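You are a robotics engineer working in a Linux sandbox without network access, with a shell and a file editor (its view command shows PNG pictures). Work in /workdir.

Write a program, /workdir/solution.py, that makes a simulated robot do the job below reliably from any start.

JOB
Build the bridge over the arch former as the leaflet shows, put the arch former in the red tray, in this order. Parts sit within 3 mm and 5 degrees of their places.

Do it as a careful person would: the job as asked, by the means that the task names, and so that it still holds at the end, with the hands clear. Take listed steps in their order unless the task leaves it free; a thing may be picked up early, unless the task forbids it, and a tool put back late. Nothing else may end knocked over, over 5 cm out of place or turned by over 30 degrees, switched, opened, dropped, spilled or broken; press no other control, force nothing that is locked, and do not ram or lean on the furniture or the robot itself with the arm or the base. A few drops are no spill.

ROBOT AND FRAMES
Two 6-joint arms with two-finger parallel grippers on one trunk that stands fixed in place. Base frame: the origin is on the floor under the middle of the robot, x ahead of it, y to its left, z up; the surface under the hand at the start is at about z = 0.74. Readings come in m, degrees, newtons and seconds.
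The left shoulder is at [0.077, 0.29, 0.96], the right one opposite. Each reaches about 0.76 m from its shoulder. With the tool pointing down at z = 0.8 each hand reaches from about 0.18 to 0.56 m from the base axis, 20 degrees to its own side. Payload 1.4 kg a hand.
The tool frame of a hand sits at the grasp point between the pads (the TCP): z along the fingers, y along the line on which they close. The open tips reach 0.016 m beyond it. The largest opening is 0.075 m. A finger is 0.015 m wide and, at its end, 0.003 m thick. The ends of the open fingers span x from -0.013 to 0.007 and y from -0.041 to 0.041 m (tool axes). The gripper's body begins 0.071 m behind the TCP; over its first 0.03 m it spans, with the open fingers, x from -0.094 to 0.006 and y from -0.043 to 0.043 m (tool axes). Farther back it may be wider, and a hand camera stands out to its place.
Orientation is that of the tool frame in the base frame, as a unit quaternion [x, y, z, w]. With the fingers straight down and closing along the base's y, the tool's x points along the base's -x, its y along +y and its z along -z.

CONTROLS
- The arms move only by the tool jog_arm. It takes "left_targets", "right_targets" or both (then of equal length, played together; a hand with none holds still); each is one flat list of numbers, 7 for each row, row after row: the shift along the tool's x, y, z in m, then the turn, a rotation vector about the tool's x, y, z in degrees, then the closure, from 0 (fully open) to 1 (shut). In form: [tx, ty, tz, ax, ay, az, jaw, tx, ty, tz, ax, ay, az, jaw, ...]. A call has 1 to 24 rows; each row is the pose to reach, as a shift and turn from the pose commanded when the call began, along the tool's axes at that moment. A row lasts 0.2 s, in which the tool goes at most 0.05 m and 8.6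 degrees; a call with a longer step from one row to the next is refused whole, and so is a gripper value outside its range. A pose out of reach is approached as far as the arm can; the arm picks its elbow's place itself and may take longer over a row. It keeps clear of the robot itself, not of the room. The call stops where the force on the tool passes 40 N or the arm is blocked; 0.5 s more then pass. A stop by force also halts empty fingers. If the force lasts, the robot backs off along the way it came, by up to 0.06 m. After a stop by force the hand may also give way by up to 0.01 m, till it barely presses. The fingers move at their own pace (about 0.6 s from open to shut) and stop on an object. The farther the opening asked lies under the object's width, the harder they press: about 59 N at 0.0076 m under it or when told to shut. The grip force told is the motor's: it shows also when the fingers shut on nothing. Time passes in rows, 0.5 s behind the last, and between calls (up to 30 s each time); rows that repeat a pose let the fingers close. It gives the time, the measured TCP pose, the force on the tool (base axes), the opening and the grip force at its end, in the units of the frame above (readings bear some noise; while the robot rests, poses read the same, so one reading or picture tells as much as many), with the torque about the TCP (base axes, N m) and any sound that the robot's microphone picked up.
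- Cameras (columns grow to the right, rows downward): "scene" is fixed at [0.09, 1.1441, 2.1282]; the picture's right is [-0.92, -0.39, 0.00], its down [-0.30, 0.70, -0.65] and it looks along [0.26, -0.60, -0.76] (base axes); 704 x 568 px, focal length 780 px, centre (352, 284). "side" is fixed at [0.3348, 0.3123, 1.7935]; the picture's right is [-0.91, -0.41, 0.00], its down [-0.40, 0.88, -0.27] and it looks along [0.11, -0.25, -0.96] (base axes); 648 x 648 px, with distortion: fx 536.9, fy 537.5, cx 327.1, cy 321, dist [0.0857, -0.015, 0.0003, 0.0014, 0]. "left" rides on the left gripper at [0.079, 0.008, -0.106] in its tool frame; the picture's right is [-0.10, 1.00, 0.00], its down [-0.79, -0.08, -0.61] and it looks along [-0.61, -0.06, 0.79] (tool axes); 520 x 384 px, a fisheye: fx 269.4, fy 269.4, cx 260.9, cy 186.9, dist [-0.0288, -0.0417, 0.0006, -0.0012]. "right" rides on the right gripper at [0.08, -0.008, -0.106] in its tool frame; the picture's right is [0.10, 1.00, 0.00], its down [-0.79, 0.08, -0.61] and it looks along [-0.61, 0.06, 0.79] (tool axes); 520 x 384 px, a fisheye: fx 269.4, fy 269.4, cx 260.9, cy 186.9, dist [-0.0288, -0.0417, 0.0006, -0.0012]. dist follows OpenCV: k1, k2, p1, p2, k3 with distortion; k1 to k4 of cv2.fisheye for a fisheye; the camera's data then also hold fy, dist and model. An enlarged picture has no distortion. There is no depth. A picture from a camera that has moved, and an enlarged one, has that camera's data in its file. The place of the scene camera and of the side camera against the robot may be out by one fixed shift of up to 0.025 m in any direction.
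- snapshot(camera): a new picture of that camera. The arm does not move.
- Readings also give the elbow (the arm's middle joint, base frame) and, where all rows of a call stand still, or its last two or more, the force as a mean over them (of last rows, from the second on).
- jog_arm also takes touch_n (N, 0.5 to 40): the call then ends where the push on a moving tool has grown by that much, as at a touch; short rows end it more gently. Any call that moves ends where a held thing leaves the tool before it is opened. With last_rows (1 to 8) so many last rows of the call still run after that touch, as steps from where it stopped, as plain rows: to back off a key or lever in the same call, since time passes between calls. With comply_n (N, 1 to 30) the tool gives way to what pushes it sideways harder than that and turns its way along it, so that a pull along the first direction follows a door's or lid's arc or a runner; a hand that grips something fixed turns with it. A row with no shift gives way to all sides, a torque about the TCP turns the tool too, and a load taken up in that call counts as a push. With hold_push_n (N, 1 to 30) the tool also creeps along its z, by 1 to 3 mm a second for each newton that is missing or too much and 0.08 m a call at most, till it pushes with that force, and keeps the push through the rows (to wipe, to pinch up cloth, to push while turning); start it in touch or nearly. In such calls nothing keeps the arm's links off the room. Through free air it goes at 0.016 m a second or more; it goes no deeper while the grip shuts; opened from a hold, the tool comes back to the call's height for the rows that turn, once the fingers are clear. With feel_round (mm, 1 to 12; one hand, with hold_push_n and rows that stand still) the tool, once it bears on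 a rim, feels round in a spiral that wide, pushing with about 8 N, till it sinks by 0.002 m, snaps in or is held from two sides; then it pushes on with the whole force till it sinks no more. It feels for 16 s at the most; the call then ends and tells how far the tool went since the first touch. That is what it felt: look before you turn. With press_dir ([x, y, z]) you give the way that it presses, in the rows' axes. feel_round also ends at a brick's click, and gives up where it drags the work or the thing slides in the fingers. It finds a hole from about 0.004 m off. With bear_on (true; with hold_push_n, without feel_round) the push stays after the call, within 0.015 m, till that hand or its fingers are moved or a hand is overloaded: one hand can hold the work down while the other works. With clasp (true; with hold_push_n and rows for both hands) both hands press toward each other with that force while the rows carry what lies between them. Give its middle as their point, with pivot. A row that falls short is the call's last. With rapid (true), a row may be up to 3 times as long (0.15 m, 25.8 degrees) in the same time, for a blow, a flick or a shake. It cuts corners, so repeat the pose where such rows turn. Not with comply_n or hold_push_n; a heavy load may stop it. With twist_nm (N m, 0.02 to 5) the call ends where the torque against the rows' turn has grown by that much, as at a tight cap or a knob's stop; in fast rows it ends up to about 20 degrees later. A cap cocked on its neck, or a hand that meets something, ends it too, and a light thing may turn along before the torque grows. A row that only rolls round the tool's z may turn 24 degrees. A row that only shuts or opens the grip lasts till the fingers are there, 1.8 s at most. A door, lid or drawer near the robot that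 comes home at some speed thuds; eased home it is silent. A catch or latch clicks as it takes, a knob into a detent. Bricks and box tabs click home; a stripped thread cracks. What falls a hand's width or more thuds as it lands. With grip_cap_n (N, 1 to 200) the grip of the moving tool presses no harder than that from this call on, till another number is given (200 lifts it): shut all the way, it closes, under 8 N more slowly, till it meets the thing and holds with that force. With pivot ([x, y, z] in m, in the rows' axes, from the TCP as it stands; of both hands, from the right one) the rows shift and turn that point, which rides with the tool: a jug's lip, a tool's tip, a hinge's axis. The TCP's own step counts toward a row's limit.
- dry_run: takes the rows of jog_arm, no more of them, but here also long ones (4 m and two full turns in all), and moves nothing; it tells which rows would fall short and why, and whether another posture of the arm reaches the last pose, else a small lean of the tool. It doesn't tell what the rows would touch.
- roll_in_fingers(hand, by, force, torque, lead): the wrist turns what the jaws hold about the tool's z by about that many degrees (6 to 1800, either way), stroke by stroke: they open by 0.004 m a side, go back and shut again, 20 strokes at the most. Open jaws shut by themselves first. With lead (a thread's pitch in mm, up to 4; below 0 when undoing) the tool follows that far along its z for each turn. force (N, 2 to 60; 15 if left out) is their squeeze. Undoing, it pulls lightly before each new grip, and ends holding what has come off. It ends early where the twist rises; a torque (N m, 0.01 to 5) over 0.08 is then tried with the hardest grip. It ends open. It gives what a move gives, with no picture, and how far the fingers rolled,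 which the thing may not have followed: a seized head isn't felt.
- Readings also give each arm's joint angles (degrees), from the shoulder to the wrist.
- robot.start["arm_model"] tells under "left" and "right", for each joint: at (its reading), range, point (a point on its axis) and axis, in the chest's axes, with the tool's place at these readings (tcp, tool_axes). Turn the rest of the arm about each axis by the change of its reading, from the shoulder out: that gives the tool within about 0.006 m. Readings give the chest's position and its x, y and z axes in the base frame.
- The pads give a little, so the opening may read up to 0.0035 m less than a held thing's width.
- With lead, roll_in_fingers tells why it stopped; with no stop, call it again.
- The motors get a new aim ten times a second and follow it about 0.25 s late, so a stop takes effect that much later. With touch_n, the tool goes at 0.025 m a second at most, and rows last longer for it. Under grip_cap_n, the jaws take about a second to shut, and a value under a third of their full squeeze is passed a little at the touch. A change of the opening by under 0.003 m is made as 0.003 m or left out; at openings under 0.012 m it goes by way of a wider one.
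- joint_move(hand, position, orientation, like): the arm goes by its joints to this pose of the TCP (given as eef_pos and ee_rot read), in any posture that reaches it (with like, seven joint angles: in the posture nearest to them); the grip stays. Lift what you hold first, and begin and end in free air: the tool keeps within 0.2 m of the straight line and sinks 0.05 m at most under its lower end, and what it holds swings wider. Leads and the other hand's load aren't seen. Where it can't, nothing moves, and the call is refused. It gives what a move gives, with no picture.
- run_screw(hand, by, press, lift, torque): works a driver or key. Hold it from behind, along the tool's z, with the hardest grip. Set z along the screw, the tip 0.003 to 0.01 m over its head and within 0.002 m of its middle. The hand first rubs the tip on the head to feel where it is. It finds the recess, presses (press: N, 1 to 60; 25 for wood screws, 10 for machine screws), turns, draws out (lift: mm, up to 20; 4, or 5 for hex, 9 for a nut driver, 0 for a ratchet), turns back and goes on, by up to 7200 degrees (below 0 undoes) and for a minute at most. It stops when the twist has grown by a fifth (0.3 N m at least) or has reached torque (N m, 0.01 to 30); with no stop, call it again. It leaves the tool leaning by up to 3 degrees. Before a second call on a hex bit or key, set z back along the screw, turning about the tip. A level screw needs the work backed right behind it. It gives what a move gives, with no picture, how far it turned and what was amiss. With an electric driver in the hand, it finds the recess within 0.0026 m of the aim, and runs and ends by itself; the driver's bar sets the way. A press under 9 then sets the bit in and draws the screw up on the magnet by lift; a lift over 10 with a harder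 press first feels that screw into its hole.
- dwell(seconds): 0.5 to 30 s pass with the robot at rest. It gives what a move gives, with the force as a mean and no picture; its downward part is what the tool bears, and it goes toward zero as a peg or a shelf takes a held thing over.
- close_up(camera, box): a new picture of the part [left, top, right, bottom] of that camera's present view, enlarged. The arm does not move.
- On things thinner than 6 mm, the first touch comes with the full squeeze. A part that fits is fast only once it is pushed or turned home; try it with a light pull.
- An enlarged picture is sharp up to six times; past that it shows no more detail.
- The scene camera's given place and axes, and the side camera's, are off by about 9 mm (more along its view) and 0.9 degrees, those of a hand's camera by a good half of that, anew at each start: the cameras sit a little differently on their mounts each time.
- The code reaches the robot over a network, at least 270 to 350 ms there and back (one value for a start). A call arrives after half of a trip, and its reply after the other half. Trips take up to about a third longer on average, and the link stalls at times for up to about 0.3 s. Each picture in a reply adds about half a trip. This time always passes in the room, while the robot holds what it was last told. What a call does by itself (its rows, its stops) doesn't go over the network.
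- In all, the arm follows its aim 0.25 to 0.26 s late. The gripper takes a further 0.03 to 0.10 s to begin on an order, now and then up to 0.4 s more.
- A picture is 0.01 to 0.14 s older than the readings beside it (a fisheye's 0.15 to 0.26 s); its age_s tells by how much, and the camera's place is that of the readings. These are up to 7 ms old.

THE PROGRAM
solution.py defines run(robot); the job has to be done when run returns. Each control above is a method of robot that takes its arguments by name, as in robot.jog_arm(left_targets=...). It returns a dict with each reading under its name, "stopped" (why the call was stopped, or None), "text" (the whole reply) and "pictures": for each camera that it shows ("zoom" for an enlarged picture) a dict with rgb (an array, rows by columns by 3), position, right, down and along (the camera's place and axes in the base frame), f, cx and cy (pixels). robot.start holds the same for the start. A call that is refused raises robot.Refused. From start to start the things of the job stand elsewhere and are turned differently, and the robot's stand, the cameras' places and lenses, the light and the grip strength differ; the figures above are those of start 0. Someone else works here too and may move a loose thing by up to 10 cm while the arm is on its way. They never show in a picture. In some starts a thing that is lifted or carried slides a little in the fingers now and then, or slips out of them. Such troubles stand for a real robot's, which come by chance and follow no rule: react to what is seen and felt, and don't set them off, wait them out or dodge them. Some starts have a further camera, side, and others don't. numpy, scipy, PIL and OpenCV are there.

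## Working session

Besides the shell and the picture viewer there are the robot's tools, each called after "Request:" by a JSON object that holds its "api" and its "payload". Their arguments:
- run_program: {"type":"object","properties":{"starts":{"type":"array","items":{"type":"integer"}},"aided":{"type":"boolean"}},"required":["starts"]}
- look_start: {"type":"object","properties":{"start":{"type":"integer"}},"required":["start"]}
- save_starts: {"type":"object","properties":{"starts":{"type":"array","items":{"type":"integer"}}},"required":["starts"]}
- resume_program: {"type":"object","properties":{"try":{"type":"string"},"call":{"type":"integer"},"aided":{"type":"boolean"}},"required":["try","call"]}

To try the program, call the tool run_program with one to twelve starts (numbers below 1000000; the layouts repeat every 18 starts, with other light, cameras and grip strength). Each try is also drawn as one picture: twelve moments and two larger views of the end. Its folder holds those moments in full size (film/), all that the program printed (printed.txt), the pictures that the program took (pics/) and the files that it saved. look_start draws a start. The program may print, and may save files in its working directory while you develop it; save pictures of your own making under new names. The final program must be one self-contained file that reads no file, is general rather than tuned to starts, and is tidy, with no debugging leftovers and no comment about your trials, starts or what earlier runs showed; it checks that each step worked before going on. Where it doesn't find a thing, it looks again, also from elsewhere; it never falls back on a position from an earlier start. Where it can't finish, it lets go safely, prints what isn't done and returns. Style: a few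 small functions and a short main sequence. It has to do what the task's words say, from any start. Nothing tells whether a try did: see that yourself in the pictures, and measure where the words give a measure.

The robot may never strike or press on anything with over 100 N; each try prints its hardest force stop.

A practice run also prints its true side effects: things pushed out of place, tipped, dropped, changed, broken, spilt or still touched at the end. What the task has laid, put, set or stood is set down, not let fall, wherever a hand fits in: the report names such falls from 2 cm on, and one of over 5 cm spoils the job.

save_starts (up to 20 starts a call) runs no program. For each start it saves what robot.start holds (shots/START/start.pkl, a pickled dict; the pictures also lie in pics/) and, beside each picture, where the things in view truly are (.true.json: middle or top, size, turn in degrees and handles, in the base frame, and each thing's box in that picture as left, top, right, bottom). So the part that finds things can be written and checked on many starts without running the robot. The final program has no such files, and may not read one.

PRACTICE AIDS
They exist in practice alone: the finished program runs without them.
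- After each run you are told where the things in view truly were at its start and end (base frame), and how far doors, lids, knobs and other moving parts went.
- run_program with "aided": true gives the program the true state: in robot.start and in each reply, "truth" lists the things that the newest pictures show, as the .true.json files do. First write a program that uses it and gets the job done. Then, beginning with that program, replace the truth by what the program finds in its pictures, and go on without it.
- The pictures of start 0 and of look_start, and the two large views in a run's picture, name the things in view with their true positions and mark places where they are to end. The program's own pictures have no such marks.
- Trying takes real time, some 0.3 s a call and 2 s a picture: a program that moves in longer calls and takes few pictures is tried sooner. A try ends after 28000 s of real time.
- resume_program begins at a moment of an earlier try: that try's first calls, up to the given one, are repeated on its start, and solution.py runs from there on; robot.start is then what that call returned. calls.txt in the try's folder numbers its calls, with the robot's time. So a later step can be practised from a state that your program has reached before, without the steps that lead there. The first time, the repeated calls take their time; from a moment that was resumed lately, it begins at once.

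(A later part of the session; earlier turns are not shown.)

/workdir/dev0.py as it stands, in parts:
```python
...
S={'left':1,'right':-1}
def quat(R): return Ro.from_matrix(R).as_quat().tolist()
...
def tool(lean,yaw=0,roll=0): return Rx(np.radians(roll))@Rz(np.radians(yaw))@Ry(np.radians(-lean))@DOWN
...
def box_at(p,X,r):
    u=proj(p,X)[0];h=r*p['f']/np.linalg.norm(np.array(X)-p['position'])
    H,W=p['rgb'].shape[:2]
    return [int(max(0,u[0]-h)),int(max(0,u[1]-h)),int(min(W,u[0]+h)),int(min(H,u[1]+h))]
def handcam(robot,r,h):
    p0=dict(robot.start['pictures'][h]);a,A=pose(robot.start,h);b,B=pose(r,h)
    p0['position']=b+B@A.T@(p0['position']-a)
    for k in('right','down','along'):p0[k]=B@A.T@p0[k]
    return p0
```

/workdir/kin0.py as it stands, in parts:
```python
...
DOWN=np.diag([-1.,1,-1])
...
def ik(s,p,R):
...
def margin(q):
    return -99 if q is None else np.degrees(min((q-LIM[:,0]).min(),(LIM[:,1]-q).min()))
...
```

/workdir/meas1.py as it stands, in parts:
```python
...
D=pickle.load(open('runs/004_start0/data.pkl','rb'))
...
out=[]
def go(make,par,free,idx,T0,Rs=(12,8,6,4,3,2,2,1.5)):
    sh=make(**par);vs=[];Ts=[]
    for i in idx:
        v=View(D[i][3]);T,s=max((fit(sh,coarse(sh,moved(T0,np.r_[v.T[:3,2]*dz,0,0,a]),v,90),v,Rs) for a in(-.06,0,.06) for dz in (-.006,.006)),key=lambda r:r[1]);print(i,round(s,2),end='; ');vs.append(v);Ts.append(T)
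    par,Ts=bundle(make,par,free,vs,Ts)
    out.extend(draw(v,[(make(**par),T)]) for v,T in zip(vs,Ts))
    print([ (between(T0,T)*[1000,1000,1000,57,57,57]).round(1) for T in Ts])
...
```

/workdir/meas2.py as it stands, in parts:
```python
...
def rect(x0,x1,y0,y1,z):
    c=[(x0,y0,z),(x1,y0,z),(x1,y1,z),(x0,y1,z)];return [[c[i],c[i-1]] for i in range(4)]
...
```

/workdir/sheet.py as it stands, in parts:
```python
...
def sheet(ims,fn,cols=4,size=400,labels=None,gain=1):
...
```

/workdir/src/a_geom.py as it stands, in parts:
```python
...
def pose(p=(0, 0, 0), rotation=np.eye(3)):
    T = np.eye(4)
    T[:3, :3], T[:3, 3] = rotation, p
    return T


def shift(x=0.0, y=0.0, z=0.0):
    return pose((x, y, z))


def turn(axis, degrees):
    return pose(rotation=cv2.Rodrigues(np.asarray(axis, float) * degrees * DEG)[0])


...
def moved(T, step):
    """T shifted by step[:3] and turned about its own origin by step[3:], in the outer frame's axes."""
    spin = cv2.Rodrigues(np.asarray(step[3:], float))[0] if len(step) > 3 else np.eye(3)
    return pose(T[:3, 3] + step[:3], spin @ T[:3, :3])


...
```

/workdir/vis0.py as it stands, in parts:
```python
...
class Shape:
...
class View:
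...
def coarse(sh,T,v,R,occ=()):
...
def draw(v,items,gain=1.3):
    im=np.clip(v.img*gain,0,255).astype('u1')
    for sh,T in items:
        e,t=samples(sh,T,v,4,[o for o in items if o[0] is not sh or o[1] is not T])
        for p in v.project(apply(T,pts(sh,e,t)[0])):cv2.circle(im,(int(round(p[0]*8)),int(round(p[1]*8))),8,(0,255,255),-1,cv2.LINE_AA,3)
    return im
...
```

View /workdir/pics/v.png

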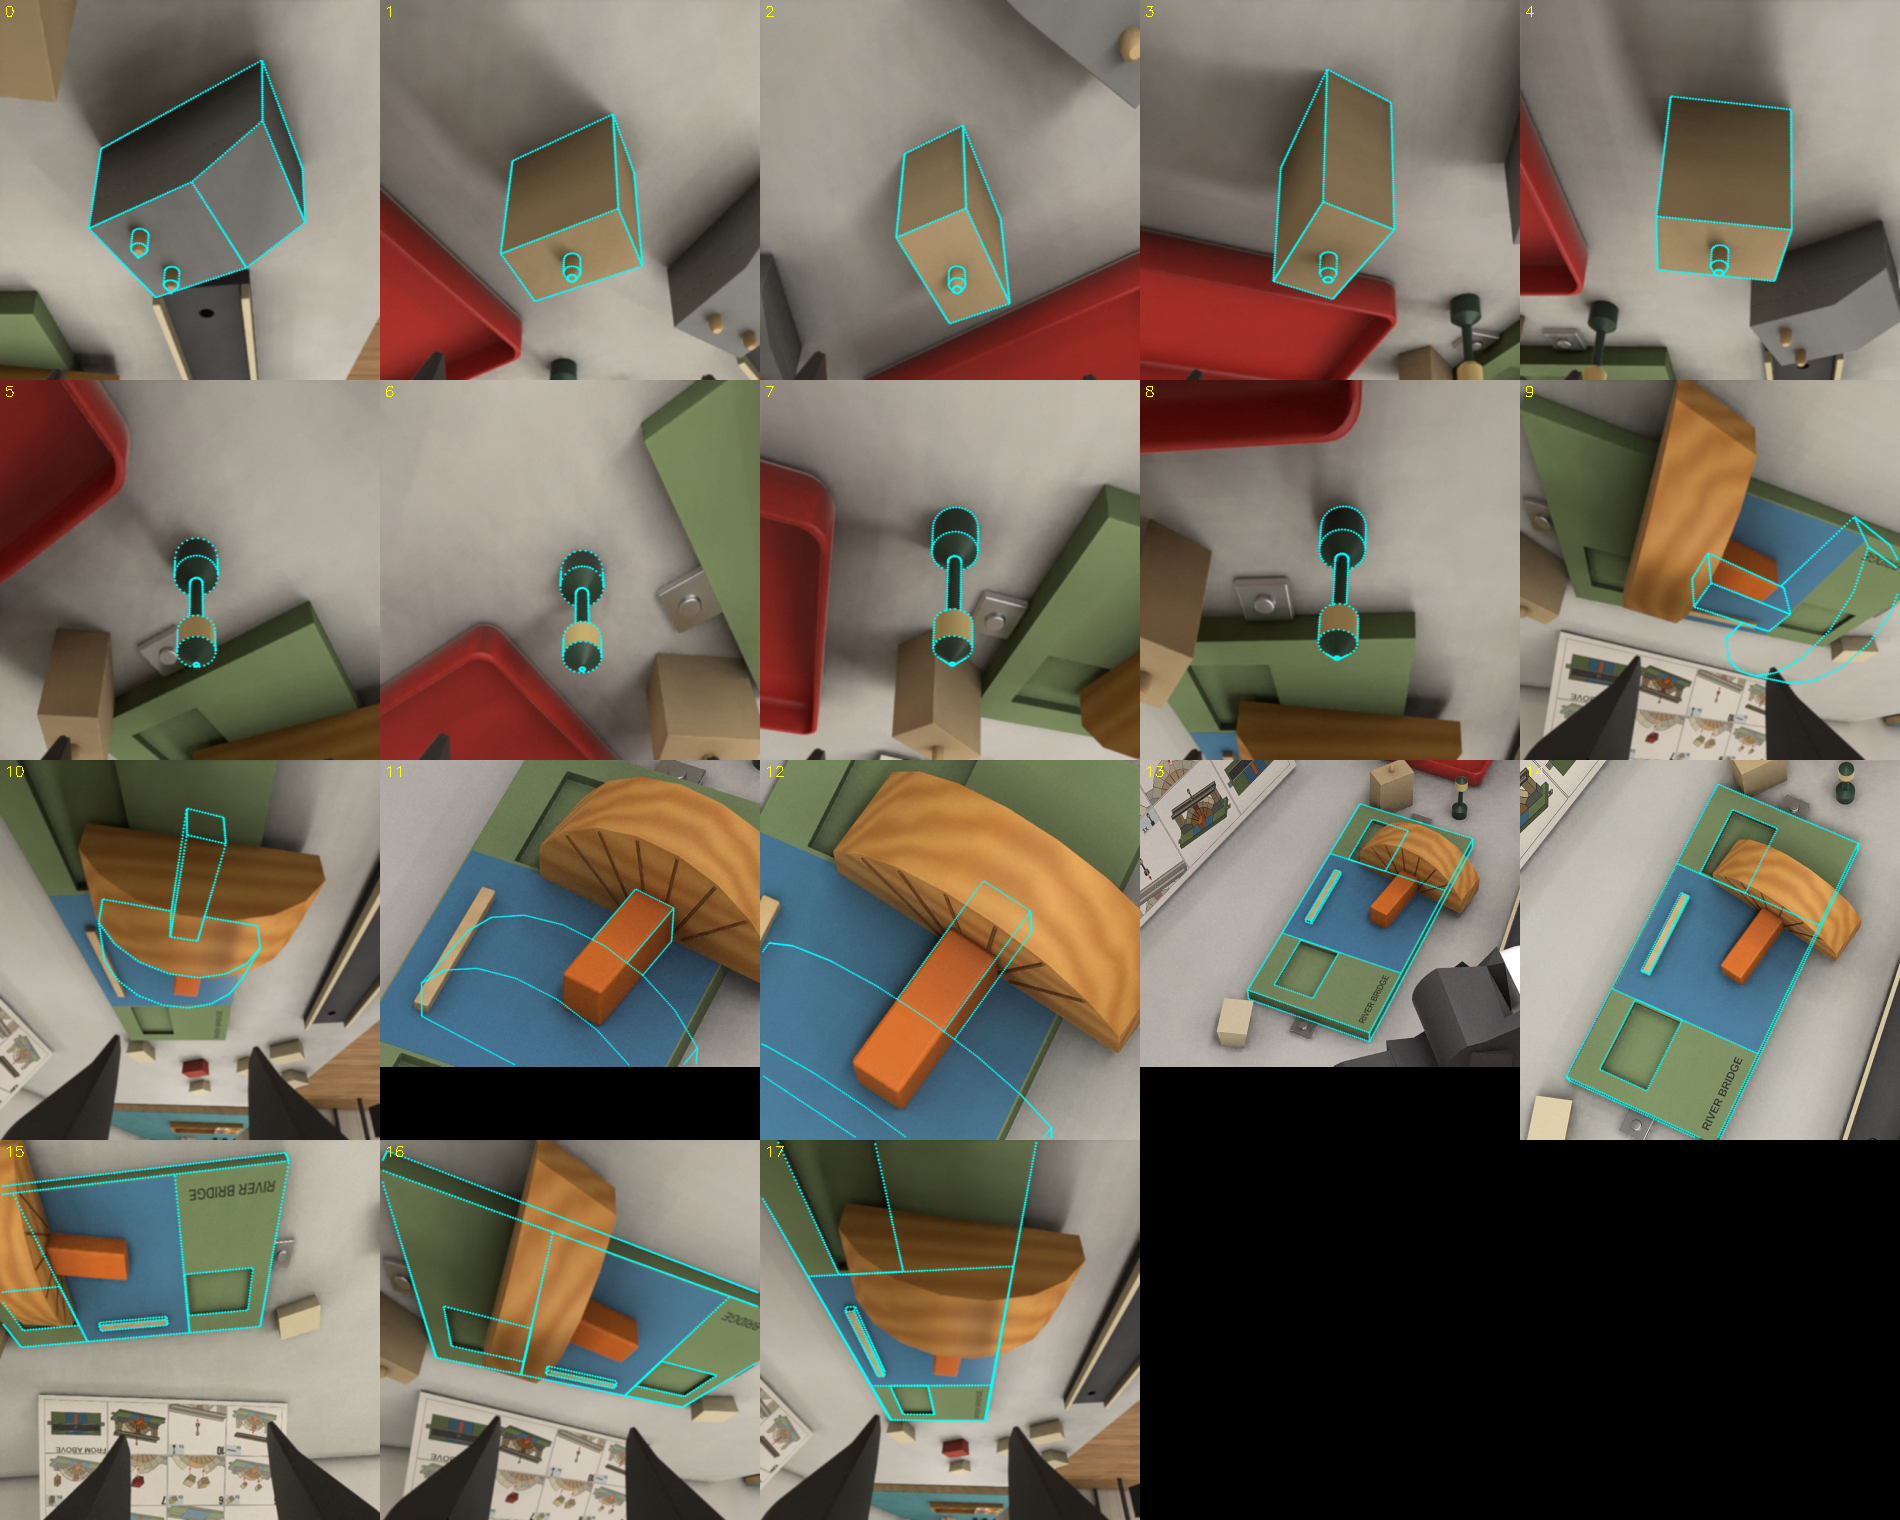

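```bash
cd /workdir; cat > meas3.py <<'EOF'
from meas2 import *
import PIL.Image
def plate(x0,x1,L,h,pw,y0,y1,d,sx,st,sl,sh):
    lines=[[(x0,s*y0,0),(-pw/2,s*y0,0)] for s in(1,-1)]+[[(x1,s*y0,0),(pw/2,s*y0,0)] for s in(1,-1)]
    for z in(0,-d):lines+=rect(-pw/2,pw/2,y0,y1,z)+rect(-pw/2,pw/2,-y0,-y1,z)
    lines+=rect(x0,x1,-L/2,L/2,0)+rect(x0,x1,-L/2,L/2,-h)
    Z_=(-h,0);bl=[box((x0,-pw/2),(-L/2,L/2),Z_),box((x1,pw/2),(-L/2,L/2),Z_),box((x0,x1),(-y0,y0),Z_),box((x0,x1),(y1,L/2),Z_),box((x0,x1),(-y1,-L/2),Z_),box((x0,x1),(-L/2,L/2),(-h,-d))]
    return Shape([box((sx,sx+st),(-sl/2,sl/2),(0,sh))],lines,bl)
at=lambda x,y,a,z=.74:shift(x,y,z)@turn(Z,a-90)
T=at(.525,.012,-10,.756)@shift(.032)
go(former,dict(R=72,half=65,top=61,t=40,hw=22,z0=4,z1=26,hl=65),['R','half','top','t','hw','z0','z1'],[14,15,26,35],T)
p=json.load(open('runs/003_start0/pics/005_zoom.json'));p['rgb']=np.array(PIL.Image.open('runs/003_start0/pics/005_zoom.png').convert('RGB'));D.append((0,0,0,p))
for i in(7,8):
  p=json.load(open(f'runs/001_start0/pics/00{i}_zoom.json'));p['rgb']=np.array(PIL.Image.open(f'runs/001_start0/pics/00{i}_zoom.png').convert('RGB'));D.append((0,0,0,p))
for pw in(45,47):
  go(plate,dict(x0=-95,x1=45,L=300,h=16,pw=pw,y0=64,y1=132.5,d=5,sx=21,st=7,sl=80,sh=5),['x0','x1','h','pw','y0','y1','d','sx','st','sl','sh'],[28,37,49,14,15,50,51],shift(.58,.05,.756))
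sheet(out[:4]+out[-5:-3]+out[-2:],'pics/v.png',4,480)
EOF
time python3 meas3.py
```

```text
14 0.85; 15 0.85; 26 0.28; 35 0.71; R=73.96(0.11) half=62.67(0.17) top=60.51(0.13) t=39.86(0.04) hw=21.63(0.03) z0=1.13(0.15) z1=25.06(0.12) med 0.14
[array([-0.8,  3.9,  4.3, -0.9, -1.4, -1.2]), array([-4.4, -1.8,  1.5, -1.6, -0.2, -0.4]), array([-24.8,   1.4,   0.2,   1.4,  -0.6,   0.3]), array([-3.7,  4. ,  6. , -0.4, -0.3,  0.3])]
28 0.79; 37 0.8; 49 0.77; 14 0.67; 15 0.7; 50 0.78; 51 0.73; x0=-94.85(0.05) x1=44.65(0.04) h=15.54(0.07) pw=44.82(0.04) y0=64.04(0.03) y1=132.55(0.04) d=0.08(0.06) sx=21.72(0.06) st=6.74(0.07) sl=79.06(0.26) sh=3.40(0.16) med 0.15
[array([-32.5,  -4.7,  17. ,  -0.3,   0.2,  -0.7]), array([-3.7,  5.1,  8.1, -0.1, -0.2,  0.1]), array([-1.9,  4.7, -3.2,  0.5,  0.7, -0.5]), array([ 0.7,  3.2,  5.1, -0.6, -1.1, -1.4]), array([-3.3, -2. ,  0. , -1.6, -0.4, -0.7]), array([-32.5,  -4.7,  17. ,  -0.3,   0.2,  -0.7]), array([-3.7,  5.1,  8. , -0.1, -0.2,  0. ])]
28 0.73; 37 0.77; 49 0.74; 14 0.65; 15 0.59; 50 0.7; 51 0.75; x0=-94.85(0.05) x1=44.65(0.04) h=15.54(0.07) pw=44.82(0.04) y0=64.04(0.03) y1=132.55(0.04) d=0.08(0.06) sx=21.72(0.06) st=6.74(0.07) sl=79.06(0.26) sh=3.40(0.16) med 0.15
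[array([-32.5,  -4.7,  17. ,  -0.3,   0.2,  -0.7]), array([-3.7,  5.1,  8.1, -0.1, -0.2,  0.1]), array([-1.9,  4.7, -3.2,  0.5,  0.7, -0.5]), array([ 0.7,  3.2,  5.1, -0.6, -1.1, -1.4]), array([-3.3, -2. ,  0. , -1.6, -0.4, -0.7]), array([-32.5,  -4.7,  17. ,  -0.3,   0.2,  -0.7]), array([-3.7,  5.1,  8. , -0.1, -0.2,  0. ])]
real	0m22.943s
user	0m22.338s
sys	0m2.993s
```

View /workdir/pics/v.png

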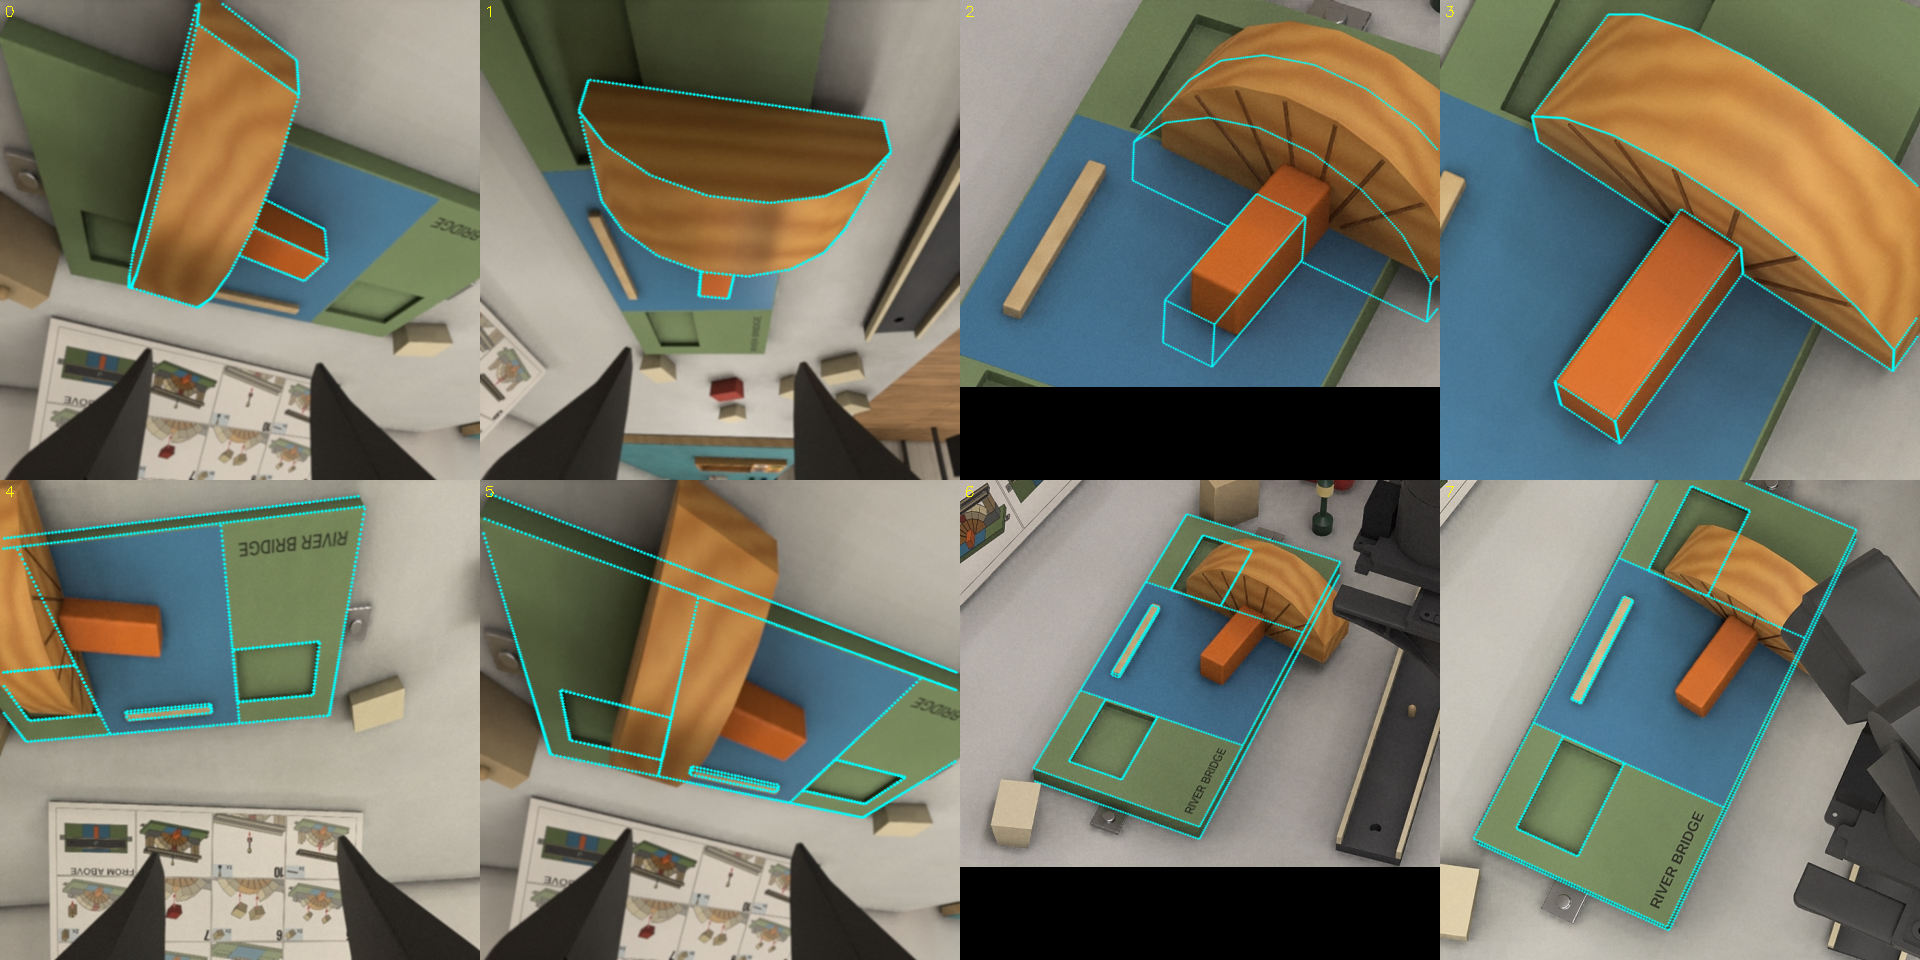

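```bash
cd /workdir; cat > meas4.py <<'EOF'
from meas2 import *
import vis0
gam=2.2
def match2(v,u,n,t,R):
    s=np.arange(-int(2*R)-4,int(2*R)+5)
    g=u[:,None,None]+n[:,None,None]*s[None,:,None,None]+t[:,None,None]*np.array([-3,-1.5,0,1.5,3])[:,None]
    pr=cv2.remap(v.img,g.reshape(len(u),-1,2).astype('f4'),None,cv2.INTER_LINEAR,borderMode=cv2.BORDER_REPLICATE).reshape(len(u),len(s),5,3).mean(2)
    m=pr.mean((1,2),keepdims=True);pr=(pr/m)**gam*m/gam
    G=np.linalg.norm(ndimage.gaussian_filter1d(pr,1.2,axis=1,order=1),axis=2)
    pk=(G[:,1:-1]>=G[:,2:])&(G[:,1:-1]>G[:,:-2]);sc=pk*G[:,1:-1]/(G[:,1:-1]+6)*np.exp(-.5*(s[1:-1]/R)**2)
    k=sc.argmax(1)+1;i=np.arange(len(u));a,b,c=G[i,k-1],G[i,k],G[i,k+1]
    d=s[k]+np.clip(.5*(a-c)/np.minimum(a-2*b+c,-1e-6),-1,1)
    return d,b*b/(b*b+9)*(sc.max(1)>0)
vis0.match=match2
at=lambda x,y,a,z=.74:shift(x,y,z)@turn(Z,a-90)
for gam in (1,2.2):
  print('gamma',gam)
  go(stone,dict(wi=23,wo=31,h=26,L=44),['wi','wo','h'],[38,39,40,41,42],at(.429,.312,-131))
  go(abut,dict(L=65.4,W=44,h=39.2,hs=27.3,ls=23.5,py=18,px=11,r=3,ph=9,c=3,rt=1.5),['L','h','hs','ls','py','px','r','ph'],[1,2,3,4],at(.388,-.18,25))
  go(pier,dict(W=44,t=26,h=56,r=3,ph=9,c=3,rt=1.5),['t','h','r','ph'],[6,7,8,9],at(.437,-.256,-99))
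v=D[41][3]['rgb'];w=D[9][3]['rgb'];a=D[4][3]['rgb']
import PIL.Image
s=np.array(PIL.Image.open('runs/001_start0/pics/007_zoom.png').convert('RGB'))
sheet([v[180:340,170:330][::-1,::-1],w[260:420,180:340][::-1,::-1],a[290:450,120:280][::-1,::-1],s[300:460,150:310],s[160:320,180:340],D[15][3]['rgb'][130:290,0:160]],'pics/v.png',3,560,gain=1.4)
EOF
python3 meas4.py | grep -v '^\['
```

```text
gamma 1
38 0.85; 39 0.8; 40 0.91; 41 0.85; 42 0.8; wi=22.73(0.08) wo=31.37(0.04) h=26.38(0.07) med 0.16
1 0.73; 2 0.71; 3 0.66; 4 0.73; L=65.48(0.06) h=39.19(0.08) hs=27.30(0.10) ls=23.56(0.15) py=17.86(0.05) px=11.08(0.03) r=3.04(0.03) ph=8.17(0.05) med 0.16
6 0.77; 7 0.72; 8 0.76; 9 0.84; t=25.71(0.04) h=55.60(0.13) r=2.94(0.04) ph=9.18(0.06) med 0.18
gamma 2.2
38 0.84; 39 0.79; 40 0.91; 41 0.85; 42 0.78; wi=22.73(0.08) wo=31.35(0.04) h=26.50(0.07) med 0.16
1 0.71; 2 0.68; 3 0.65; 4 0.72; L=65.57(0.06) h=39.24(0.08) hs=27.47(0.10) ls=23.51(0.15) py=17.76(0.05) px=11.08(0.03) r=3.07(0.03) ph=8.20(0.05) med 0.18
6 0.76; 7 0.73; 8 0.75; 9 0.82; t=25.73(0.04) h=55.53(0.13) r=3.02(0.04) ph=9.20(0.06) med 0.16
```

View /workdir/pics/v.png

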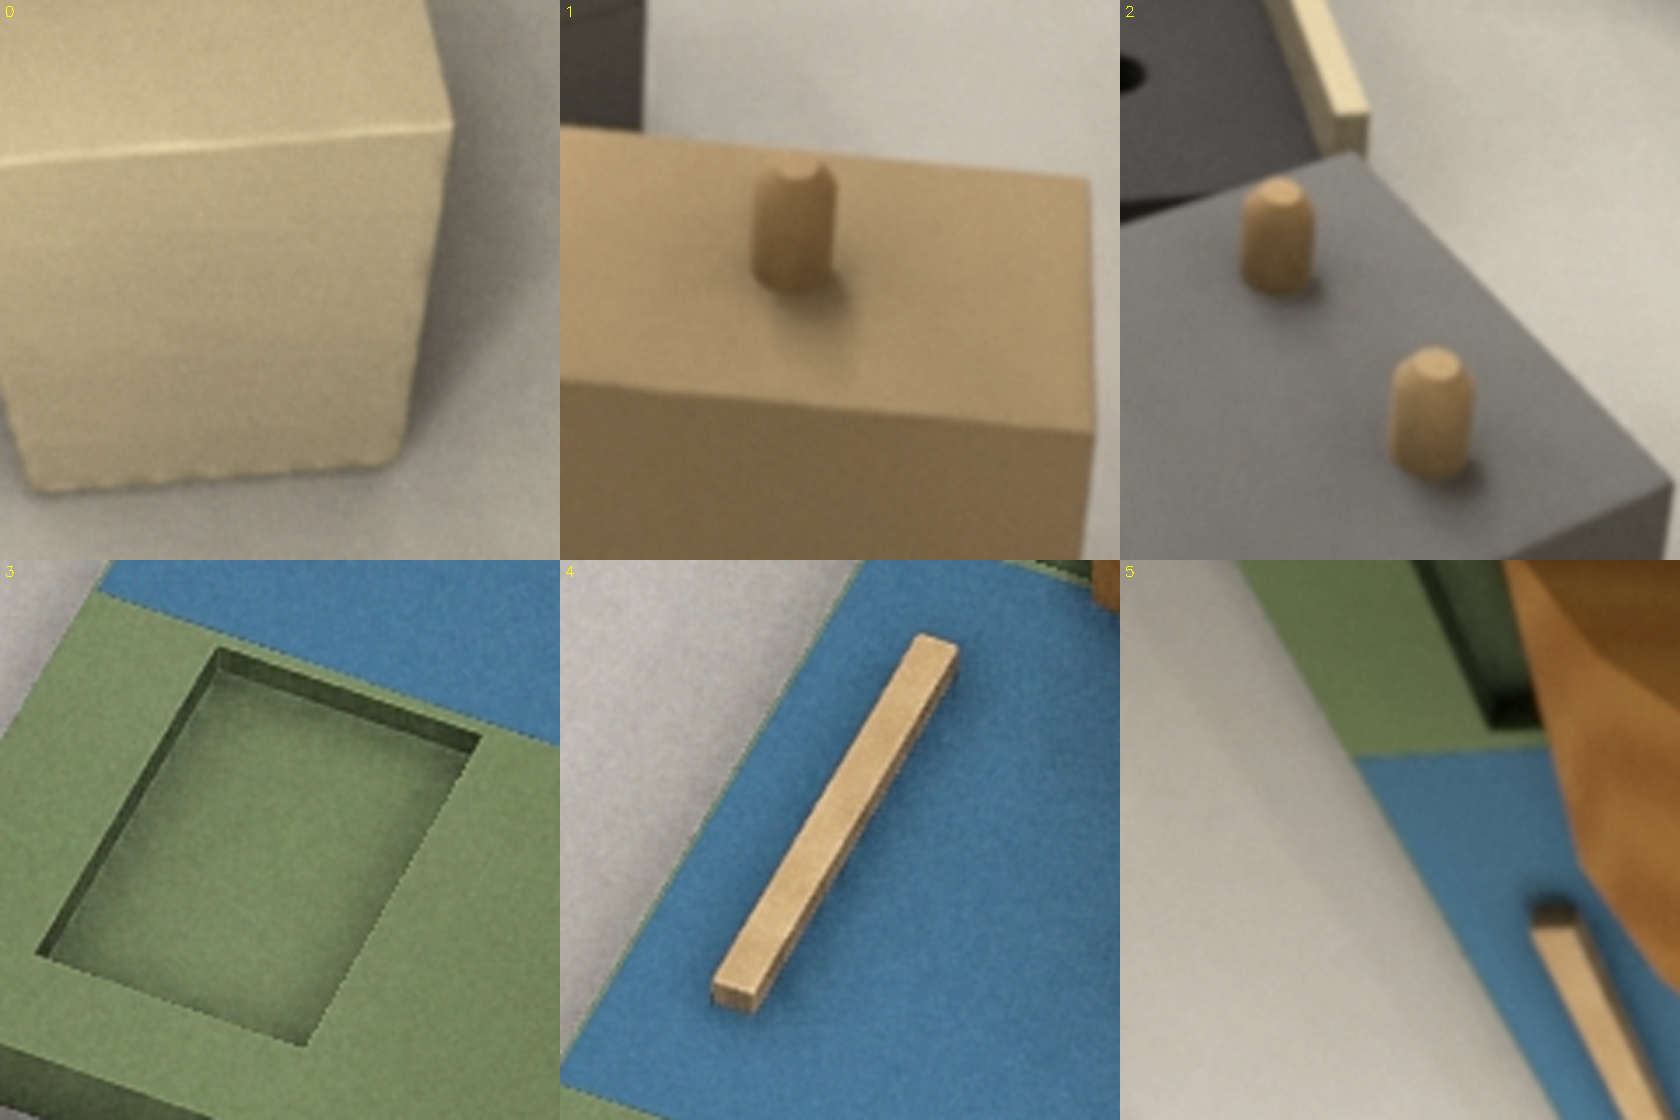

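```bash
cd /workdir
cat > solution.py <<'EOF'
import sys;sys.path.insert(0,'/workdir')
from dev0 import *
def run(robot):
    data=[]
    tray=[t for t in robot.start['truth'] if t['name']=='red tray'][0]
    st=robot.start['pictures']
    import os;s=int(os.getcwd().split('start')[-1])%18
    C=np.array({0:[.58,.05,.756],1:[.53,.05,.756],9:[.48,0,.756],5:[.63,0,.756]}[s])
    def go(h,p,R):
        q,d=ik(S[h],np.array(p),R)
        if margin(q)<2 or d>.512: return None
        try: return robot.joint_move(hand=h,position=list(map(float,p)),orientation=quat(R),like=np.insert(np.degrees(q),2,0).tolist())
        except robot.Refused as e: print(e)
    rng=np.random.default_rng(s)
    for h,o in(('left','right'),('right','left')):
        go(o,[.25,.5*S[o],1.0],DOWN)
        r=go(h,[.42,.42*S[h],.93],tool(0))
        for c in(0,.4,.7,0):
            r=robot.jog_arm(**{h+'_targets':[0,0,0,0,0,0,c]*6})
            z=robot.close_up(camera=h,box=[150,100,370,320]);data.append(('finger',h,r,z['pictures']['zoom']))
        n=0
        while n<16:
            R=tool(rng.uniform(5,50),-S[h]*rng.uniform(-20,85),-S[h]*rng.uniform(-20,35))
            p=C+[rng.uniform(-.12,-.02),rng.uniform(-.1,.1),rng.uniform(.12,.18)]
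            cam=p+R@[.079,0,-.106];v=R.T@(C+[-.025,0,0]-cam);v/=np.linalg.norm(v)
            if cam[2]<.9 or (p+R@[-.094,0,-.071])[2]<.87 or v@[-.3,0,.95]<.93:continue
            if not go(h,p,R):continue
            r=robot.dwell(seconds=.5);n+=1
            z=robot.close_up(camera=h,box=box_at(handcam(robot,r,h),C+[-.025,0,0],.13));data.append(('plate',h,r,z['pictures']['zoom']))
    pickle.dump((C,robot.start,data),open('data.pkl','wb'))
EOF
```

```text
(no output)
```

Request:
{"api": "run_program", "payload": {"starts": [0,1,9,5], "aided": true}}

```text
start 0: the program ran to its end; ended at 135 s after 116 calls; force stops 0; side effects: none; picture: runs/005_start0/film.png
truly, at the start (base frame, m): abutment block middle [0.388, -0.18, 0.764], turned 25.0 degrees; abutment block middle [0.43, -0.383, 0.764], turned -35.0 degrees; arch stone middle [0.386, 0.244, 0.753], turned -57.0 degrees; arch stone middle [0.429, 0.312, 0.753], turned -131.0 degrees; arch stone middle [0.332, 0.369, 0.753], turned -120.0 degrees; arch stone middle [0.371, 0.506, 0.753], turned -178.0 degrees; arch stone middle [0.618, 0.242, 0.753], turned 16.0 degrees; arch stone middle [0.525, 0.444, 0.753], turned 131.0 degrees; keystone middle [0.531, 0.32, 0.753], turned -64.0 degrees; bridge pier middle [0.597, -0.127, 0.772], turned 142.0 degrees; bridge pier middle [0.437, -0.256, 0.772], turned -99.0 degrees; road deck middle [0.377, 0.026, 0.749], turned 96.0 degrees; model lamp post middle [0.518, -0.144, 0.77], turned -129.0 degrees; arch former middle [0.525, 0.012, 0.786], turned 170.0 degrees; red tray top [0.59, -0.285, 0.744], turned -90.0 degrees; red tray middle [0.59, -0.285, 0.752], turned -90.0 degrees
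truly, at the end (base frame, m): abutment block middle [0.388, -0.18, 0.764], turned 25.0 degrees; abutment block middle [0.43, -0.383, 0.764], turned -35.0 degrees; arch stone middle [0.386, 0.244, 0.753], turned -57.0 degrees; arch stone middle [0.429, 0.312, 0.753], turned -131.0 degrees; arch stone middle [0.332, 0.369, 0.753], turned -120.0 degrees; arch stone middle [0.371, 0.506, 0.753], turned -178.0 degrees; arch stone middle [0.618, 0.242, 0.753], turned 16.0 degrees; arch stone middle [0.525, 0.444, 0.753], turned 131.0 degrees; keystone middle [0.531, 0.32, 0.753], turned -64.0 degrees; bridge pier middle [0.597, -0.127, 0.772], turned 142.0 degrees; bridge pier middle [0.437, -0.256, 0.772], turned -99.0 degrees; road deck middle [0.377, 0.026, 0.749], turned 96.0 degrees; model lamp post middle [0.518, -0.144, 0.77], turned -129.0 degrees; arch former middle [0.525, 0.012, 0.786], turned 170.0 degrees; red tray top [0.59, -0.285, 0.744], turned -90.0 degrees; red tray middle [0.59, -0.285, 0.752], turned -90.0 degrees

start 1: the program ran to its end; ended at 128 s after 116 calls; force stops 0; side effects: none; picture: runs/005_start1/film.png
truly, at the start (base frame, m): abutment block middle [0.347, -0.221, 0.764], turned -14.0 degrees; abutment block middle [0.307, -0.306, 0.764], turned 24.0 degrees; arch stone middle [0.387, -0.024, 0.753], turned -62.0 degrees; arch stone middle [0.388, 0.077, 0.753], turned 10.0 degrees; arch stone middle [0.334, 0.392, 0.753], turned -173.0 degrees; arch stone middle [0.379, 0.325, 0.753], turned 21.0 degrees; arch stone middle [0.608, 0.218, 0.753], turned 175.0 degrees; arch stone middle [0.341, 0.238, 0.753], turned -147.0 degrees; keystone middle [0.536, 0.415, 0.753], turned 86.0 degrees; bridge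 pier middle [0.396, -0.142, 0.772], turned 23.0 degrees; bridge pier middle [0.46, -0.125, 0.772], turned 9.0 degrees; road deck middle [0.316, 0.033, 0.749], turned -91.0 degrees; model lamp post middle [0.417, -0.263, 0.77], turned 70.0 degrees; arch former middle [0.533, 0.114, 0.786], turned -10.0 degrees; red tray top [0.54, -0.285, 0.744], turned -90.0 degrees; red tray middle [0.54, -0.285, 0.752], turned -90.0 degrees
truly, at the end (base frame, m): abutment block middle [0.347, -0.221, 0.764], turned -14.0 degrees; abutment block middle [0.307, -0.306, 0.764], turned 24.0 degrees; arch stone middle [0.387, -0.024, 0.753], turned -62.0 degrees; arch stone middle [0.388, 0.077, 0.753], turned 10.0 degrees; arch stone middle [0.334, 0.392, 0.753], turned -173.0 degrees; arch stone middle [0.379, 0.325, 0.753], turned 21.0 degrees; arch stone middle [0.608, 0.218, 0.753], turned 175.0 degrees; arch stone middle [0.341, 0.238, 0.753], turned -147.0 degrees; keystone middle [0.536, 0.415, 0.753], turned 86.0 degrees; bridge pier middle [0.396, -0.142, 0.772], turned 23.0 degrees; bridge pier middle [0.46, -0.125, 0.772], turned 9.0 degrees; road deck middle [0.316, 0.033, 0.749], turned -91.0 degrees; model lamp post middle [0.417, -0.263, 0.77], turned 70.0 degrees; arch former middle [0.533, 0.114, 0.786], turned -10.0 degrees; red tray top [0.54, -0.285, 0.744], turned -90.0 degrees; red tray middle [0.54, -0.285, 0.752], turned -90.0 degrees

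start 9: the program ran to its end; ended at 137 s after 116 calls; force stops 0; side effects: none; picture: runs/005_start9/film.png
truly, at the start (base frame, m): abutment block middle [0.303, -0.242, 0.764], turned -97.0 degrees; abutment block middle [0.233, -0.34, 0.764], turned 91.0 degrees; arch stone middle [0.336, 0.262, 0.753], turned 43.0 degrees; arch stone middle [0.242, 0.194, 0.753], turned 124.0 degrees; arch stone middle [0.367, 0.349, 0.753], turned -161.0 degrees; arch stone middle [0.309, 0.143, 0.753], turned -103.0 degrees; arch stone middle [0.533, 0.435, 0.753], turned -112.0 degrees; arch stone middle [0.434, 0.467, 0.753], turned 76.0 degrees; keystone middle [0.525, 0.272, 0.753], turned 0.0 degrees; bridge pier middle [0.32, -0.446, 0.772], turned 53.0 degrees; bridge pier middle [0.364, -0.321, 0.772], turned -45.0 degrees; road deck middle [0.291, -0.043, 0.749], turned -66.0 degrees; model lamp post middle [0.331, -0.375, 0.77], turned -164.0 degrees; arch former middle [0.53, 0.099, 0.786], turned 41.0 degrees; red tray top [0.49, -0.335, 0.744], turned -90.0 degrees; red tray middle [0.49, -0.335, 0.752], turned -90.0 degrees
truly, at the end (base frame, m): abutment block middle [0.303, -0.242, 0.764], turned -97.0 degrees; abutment block middle [0.233, -0.34, 0.764], turned 91.0 degrees; arch stone middle [0.336, 0.262, 0.753], turned 43.0 degrees; arch stone middle [0.242, 0.194, 0.753], turned 124.0 degrees; arch stone middle [0.367, 0.349, 0.753], turned -161.0 degrees; arch stone middle [0.309, 0.143, 0.753], turned -103.0 degrees; arch stone middle [0.533, 0.435, 0.753], turned -112.0 degrees; arch stone middle [0.434, 0.467, 0.753], turned 76.0 degrees; keystone middle [0.525, 0.272, 0.753], turned 0.0 degrees; bridge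 pier middle [0.32, -0.446, 0.772], turned 53.0 degrees; bridge pier middle [0.364, -0.321, 0.772], turned -45.0 degrees; road deck middle [0.291, -0.043, 0.749], turned -66.0 degrees; model lamp post middle [0.331, -0.375, 0.77], turned -164.0 degrees; arch former middle [0.53, 0.099, 0.786], turned 41.0 degrees; red tray top [0.49, -0.335, 0.744], turned -90.0 degrees; red tray middle [0.49, -0.335, 0.752], turned -90.0 degrees

start 5: the program ran to its end; ended at 131 s after 116 calls; force stops 0; side effects: none; picture: runs/005_start5/film.png
truly, at the start (base frame, m): abutment block middle [0.422, -0.468, 0.764], turned 63.0 degrees; abutment block middle [0.471, -0.243, 0.764], turned 75.0 degrees; arch stone middle [0.533, 0.367, 0.753], turned -164.0 degrees; arch stone middle [0.4, 0.419, 0.753], turned -8.0 degrees; arch stone middle [0.616, 0.326, 0.753], turned 81.0 degrees; arch stone middle [0.472, 0.179, 0.753], turned 16.0 degrees; arch stone middle [0.462, 0.016, 0.753], turned -3.0 degrees; arch stone middle [0.492, 0.253, 0.753], turned -128.0 degrees; keystone middle [0.632, 0.261, 0.753], turned 64.0 degrees; bridge pier middle [0.494, -0.165, 0.772], turned -155.0 degrees; bridge pier middle [0.452, -0.382, 0.772], turned -173.0 degrees; road deck middle [0.394, -0.009, 0.749], turned -86.0 degrees; model lamp post middle [0.456, -0.089, 0.77], turned 35.0 degrees; arch former middle [0.675, -0.164, 0.784], turned -168.0 degrees; red tray top [0.64, -0.335, 0.744], turned -90.0 degrees; red tray middle [0.64, -0.335, 0.752], turned -90.0 degrees
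truly, at the end (base frame, m): abutment block middle [0.422, -0.468, 0.764], turned 63.0 degrees; abutment block middle [0.471, -0.243, 0.764], turned 75.0 degrees; arch stone middle [0.533, 0.367, 0.753], turned -164.0 degrees; arch stone middle [0.4, 0.419, 0.753], turned -8.0 degrees; arch stone middle [0.616, 0.326, 0.753], turned 81.0 degrees; arch stone middle [0.472, 0.179, 0.753], turned 16.0 degrees; arch stone middle [0.462, 0.016, 0.753], turned -3.0 degrees; arch stone middle [0.492, 0.253, 0.753], turned -128.0 degrees; keystone middle [0.632, 0.261, 0.753], turned 64.0 degrees; bridge pier middle [0.494, -0.165, 0.772], turned -155.0 degrees; bridge pier middle [0.452, -0.382, 0.772], turned -173.0 degrees; road deck middle [0.394, -0.009, 0.749], turned -86.0 degrees; model lamp post middle [0.456, -0.089, 0.77], turned 35.0 degrees; arch former middle [0.675, -0.164, 0.784], turned -168.0 degrees; red tray top [0.64, -0.335, 0.744], turned -90.0 degrees; red tray middle [0.64, -0.335, 0.752], turned -90.0 degrees
```

```bash
cd /workdir; ls runs; ls -la --time-style=full-iso runs/*/data.pkl runs/*/solution.py
```

```text
001_start0
003_start0
004_start0
005_start0
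005_start1
005_start5
005_start9
-rw-r--r-- 1 agent agent      532 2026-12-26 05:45:25.899920548 +0000 runs/001_start0/solution.py
-rw-r--r-- 1 agent agent     2889 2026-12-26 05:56:43.502151397 +0000 runs/003_start0/solution.py
-rw-r--r-- 1 agent agent 47418758 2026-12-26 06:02:46.090589141 +0000 runs/004_start0/data.pkl
-rw-r--r-- 1 agent agent     2141 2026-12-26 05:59:57.474358157 +0000 runs/004_start0/solution.py
-rw-r--r-- 1 agent agent 36294666 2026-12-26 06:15:44.870621989 +0000 runs/005_start0/data.pkl
-rw-r--r-- 1 agent agent     1629 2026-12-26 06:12:44.209021448 +0000 runs/005_start0/solution.py
-rw-r--r-- 1 agent agent 36295115 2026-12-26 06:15:34.926621569 +0000 runs/005_start1/data.pkl
-rw-r--r-- 1 agent agent     1629 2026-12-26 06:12:43.614448852 +0000 runs/005_start1/solution.py
-rw-r--r-- 1 agent agent 36294648 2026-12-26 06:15:44.010621952 +0000 runs/005_start5/data.pkl
-rw-r--r-- 1 agent agent     1629 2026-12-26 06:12:45.969124197 +0000 runs/005_start5/solution.py
-rw-r--r-- 1 agent agent 36295219 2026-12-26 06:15:49.098622167 +0000 runs/005_start9/data.pkl
-rw-r--r-- 1 agent agent     1629 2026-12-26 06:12:45.086871135 +0000 runs/005_start9/solution.py
```

```bash
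cd /workdir; df -h /workdir | tail -1; cat > kcal.py <<'EOF'
from meas2 import *
import kin0
def plate():
    x0,x1,L,h,pw,y0,y1,rv=-95,45,300,16,44.9,66.2,132.55,64
    lines=[[(x0,s*rv,0),(x1-2,s*rv,0)] for s in(1,-1)]+rect(-pw/2,pw/2,y0,y1,0)+rect(-pw/2,pw/2,-y0,-y1,0)
    return Shape([box((x0,x1),(-L/2,L/2),(-h,0)),box((21.5,28.3),(-40,40),(0,5))],lines)
if __name__=='__main__':
  PL=plate();res={};fi=[]
  for s in(0,1,9,5):
    C,st,data=pickle.load(open(f'runs/005_start{s}/data.pkl','rb'))
    fi+=[d[3]['rgb'][::-1,::-1] for d in data if d[0]=='finger'][:3]
    for tag,h,r,z in data:
        if tag!='plate':continue
        v=View(z);T0=shift(*C)
        T,sc=max((fit(PL,coarse(PL,moved(T0,np.r_[v.T[:3,2]*dz,0,0,a]),v,60),v,(10,6,4,3,2,1.5)) for a in(-.04,0,.04) for dz in (0,)),key=lambda r:r[1])
        cam=T0@inv(T)@v.T
        tcp=pose(r[h+'_eef_pos'],Rotation.from_quat(r[h+'_ee_rot']).as_matrix())
        res.setdefault((s,h),[]).append((sc,cam,v.T,tcp,np.array(r[h+'_joint angles'])[[0,1,3,4,5,6]]))
        if s==0 and h=='left':out.append(draw(v,[(PL,T)]))
    for h in('left','right'):
        print(s,h,np.round([a[0] for a in res[s,h]],2))
  pickle.dump(res,open('kcal.pkl','wb'))
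  sheet(fi[:3]+fi[3:12:3],'pics/v.png',3,520,gain=1.6);sheet(out[:12],'pics/v2.png',4,300)
EOF
time python3 kcal.py
```

```text
/dev/vda        252G  1.8G   80G   3% /
0 left [0.75 0.65 0.69 0.75 0.73 0.75 0.75 0.67 0.78 0.75 0.72 0.73 0.68 0.72 0.67 0.69]
0 right [0.71 0.71 0.75 0.83 0.73 0.67 0.7  0.62 0.71 0.72 0.73 0.73 0.69 0.69 0.72 0.7 ]
1 left [0.35 0.63 0.39 0.79 0.39 0.82 0.81 0.33 0.4  0.37 0.64 0.35 0.4  0.73 0.57 0.56]
1 right [0.87 0.86 0.79 0.76 0.85 0.83 0.78 0.85 0.75 0.89 0.85 0.84 0.77 0.8  0.85 0.83]
9 left [0.78 0.59 0.35 0.6  0.89 0.7  0.36 0.83 0.58 0.34 0.38 0.5  0.79 0.83 0.65 0.85]
9 right [0.85 0.89 0.86 0.88 0.87 0.89 0.85 0.87 0.85 0.82 0.84 0.88 0.88 0.82 0.88 0.87]
5 left [0.89 0.88 0.92 0.94 0.94 0.86 0.93 0.93 0.92 0.89 0.73 0.92 0.92 0.83 0.94 0.91]
5 right [0.91 0.91 0.75 0.52 0.52 0.76 0.94 0.63 0.6  0.94 0.96 0.89 0.95 0.47 0.87 0.61]
real	0m34.648s
user	0m33.117s
sys	0m3.312s
```

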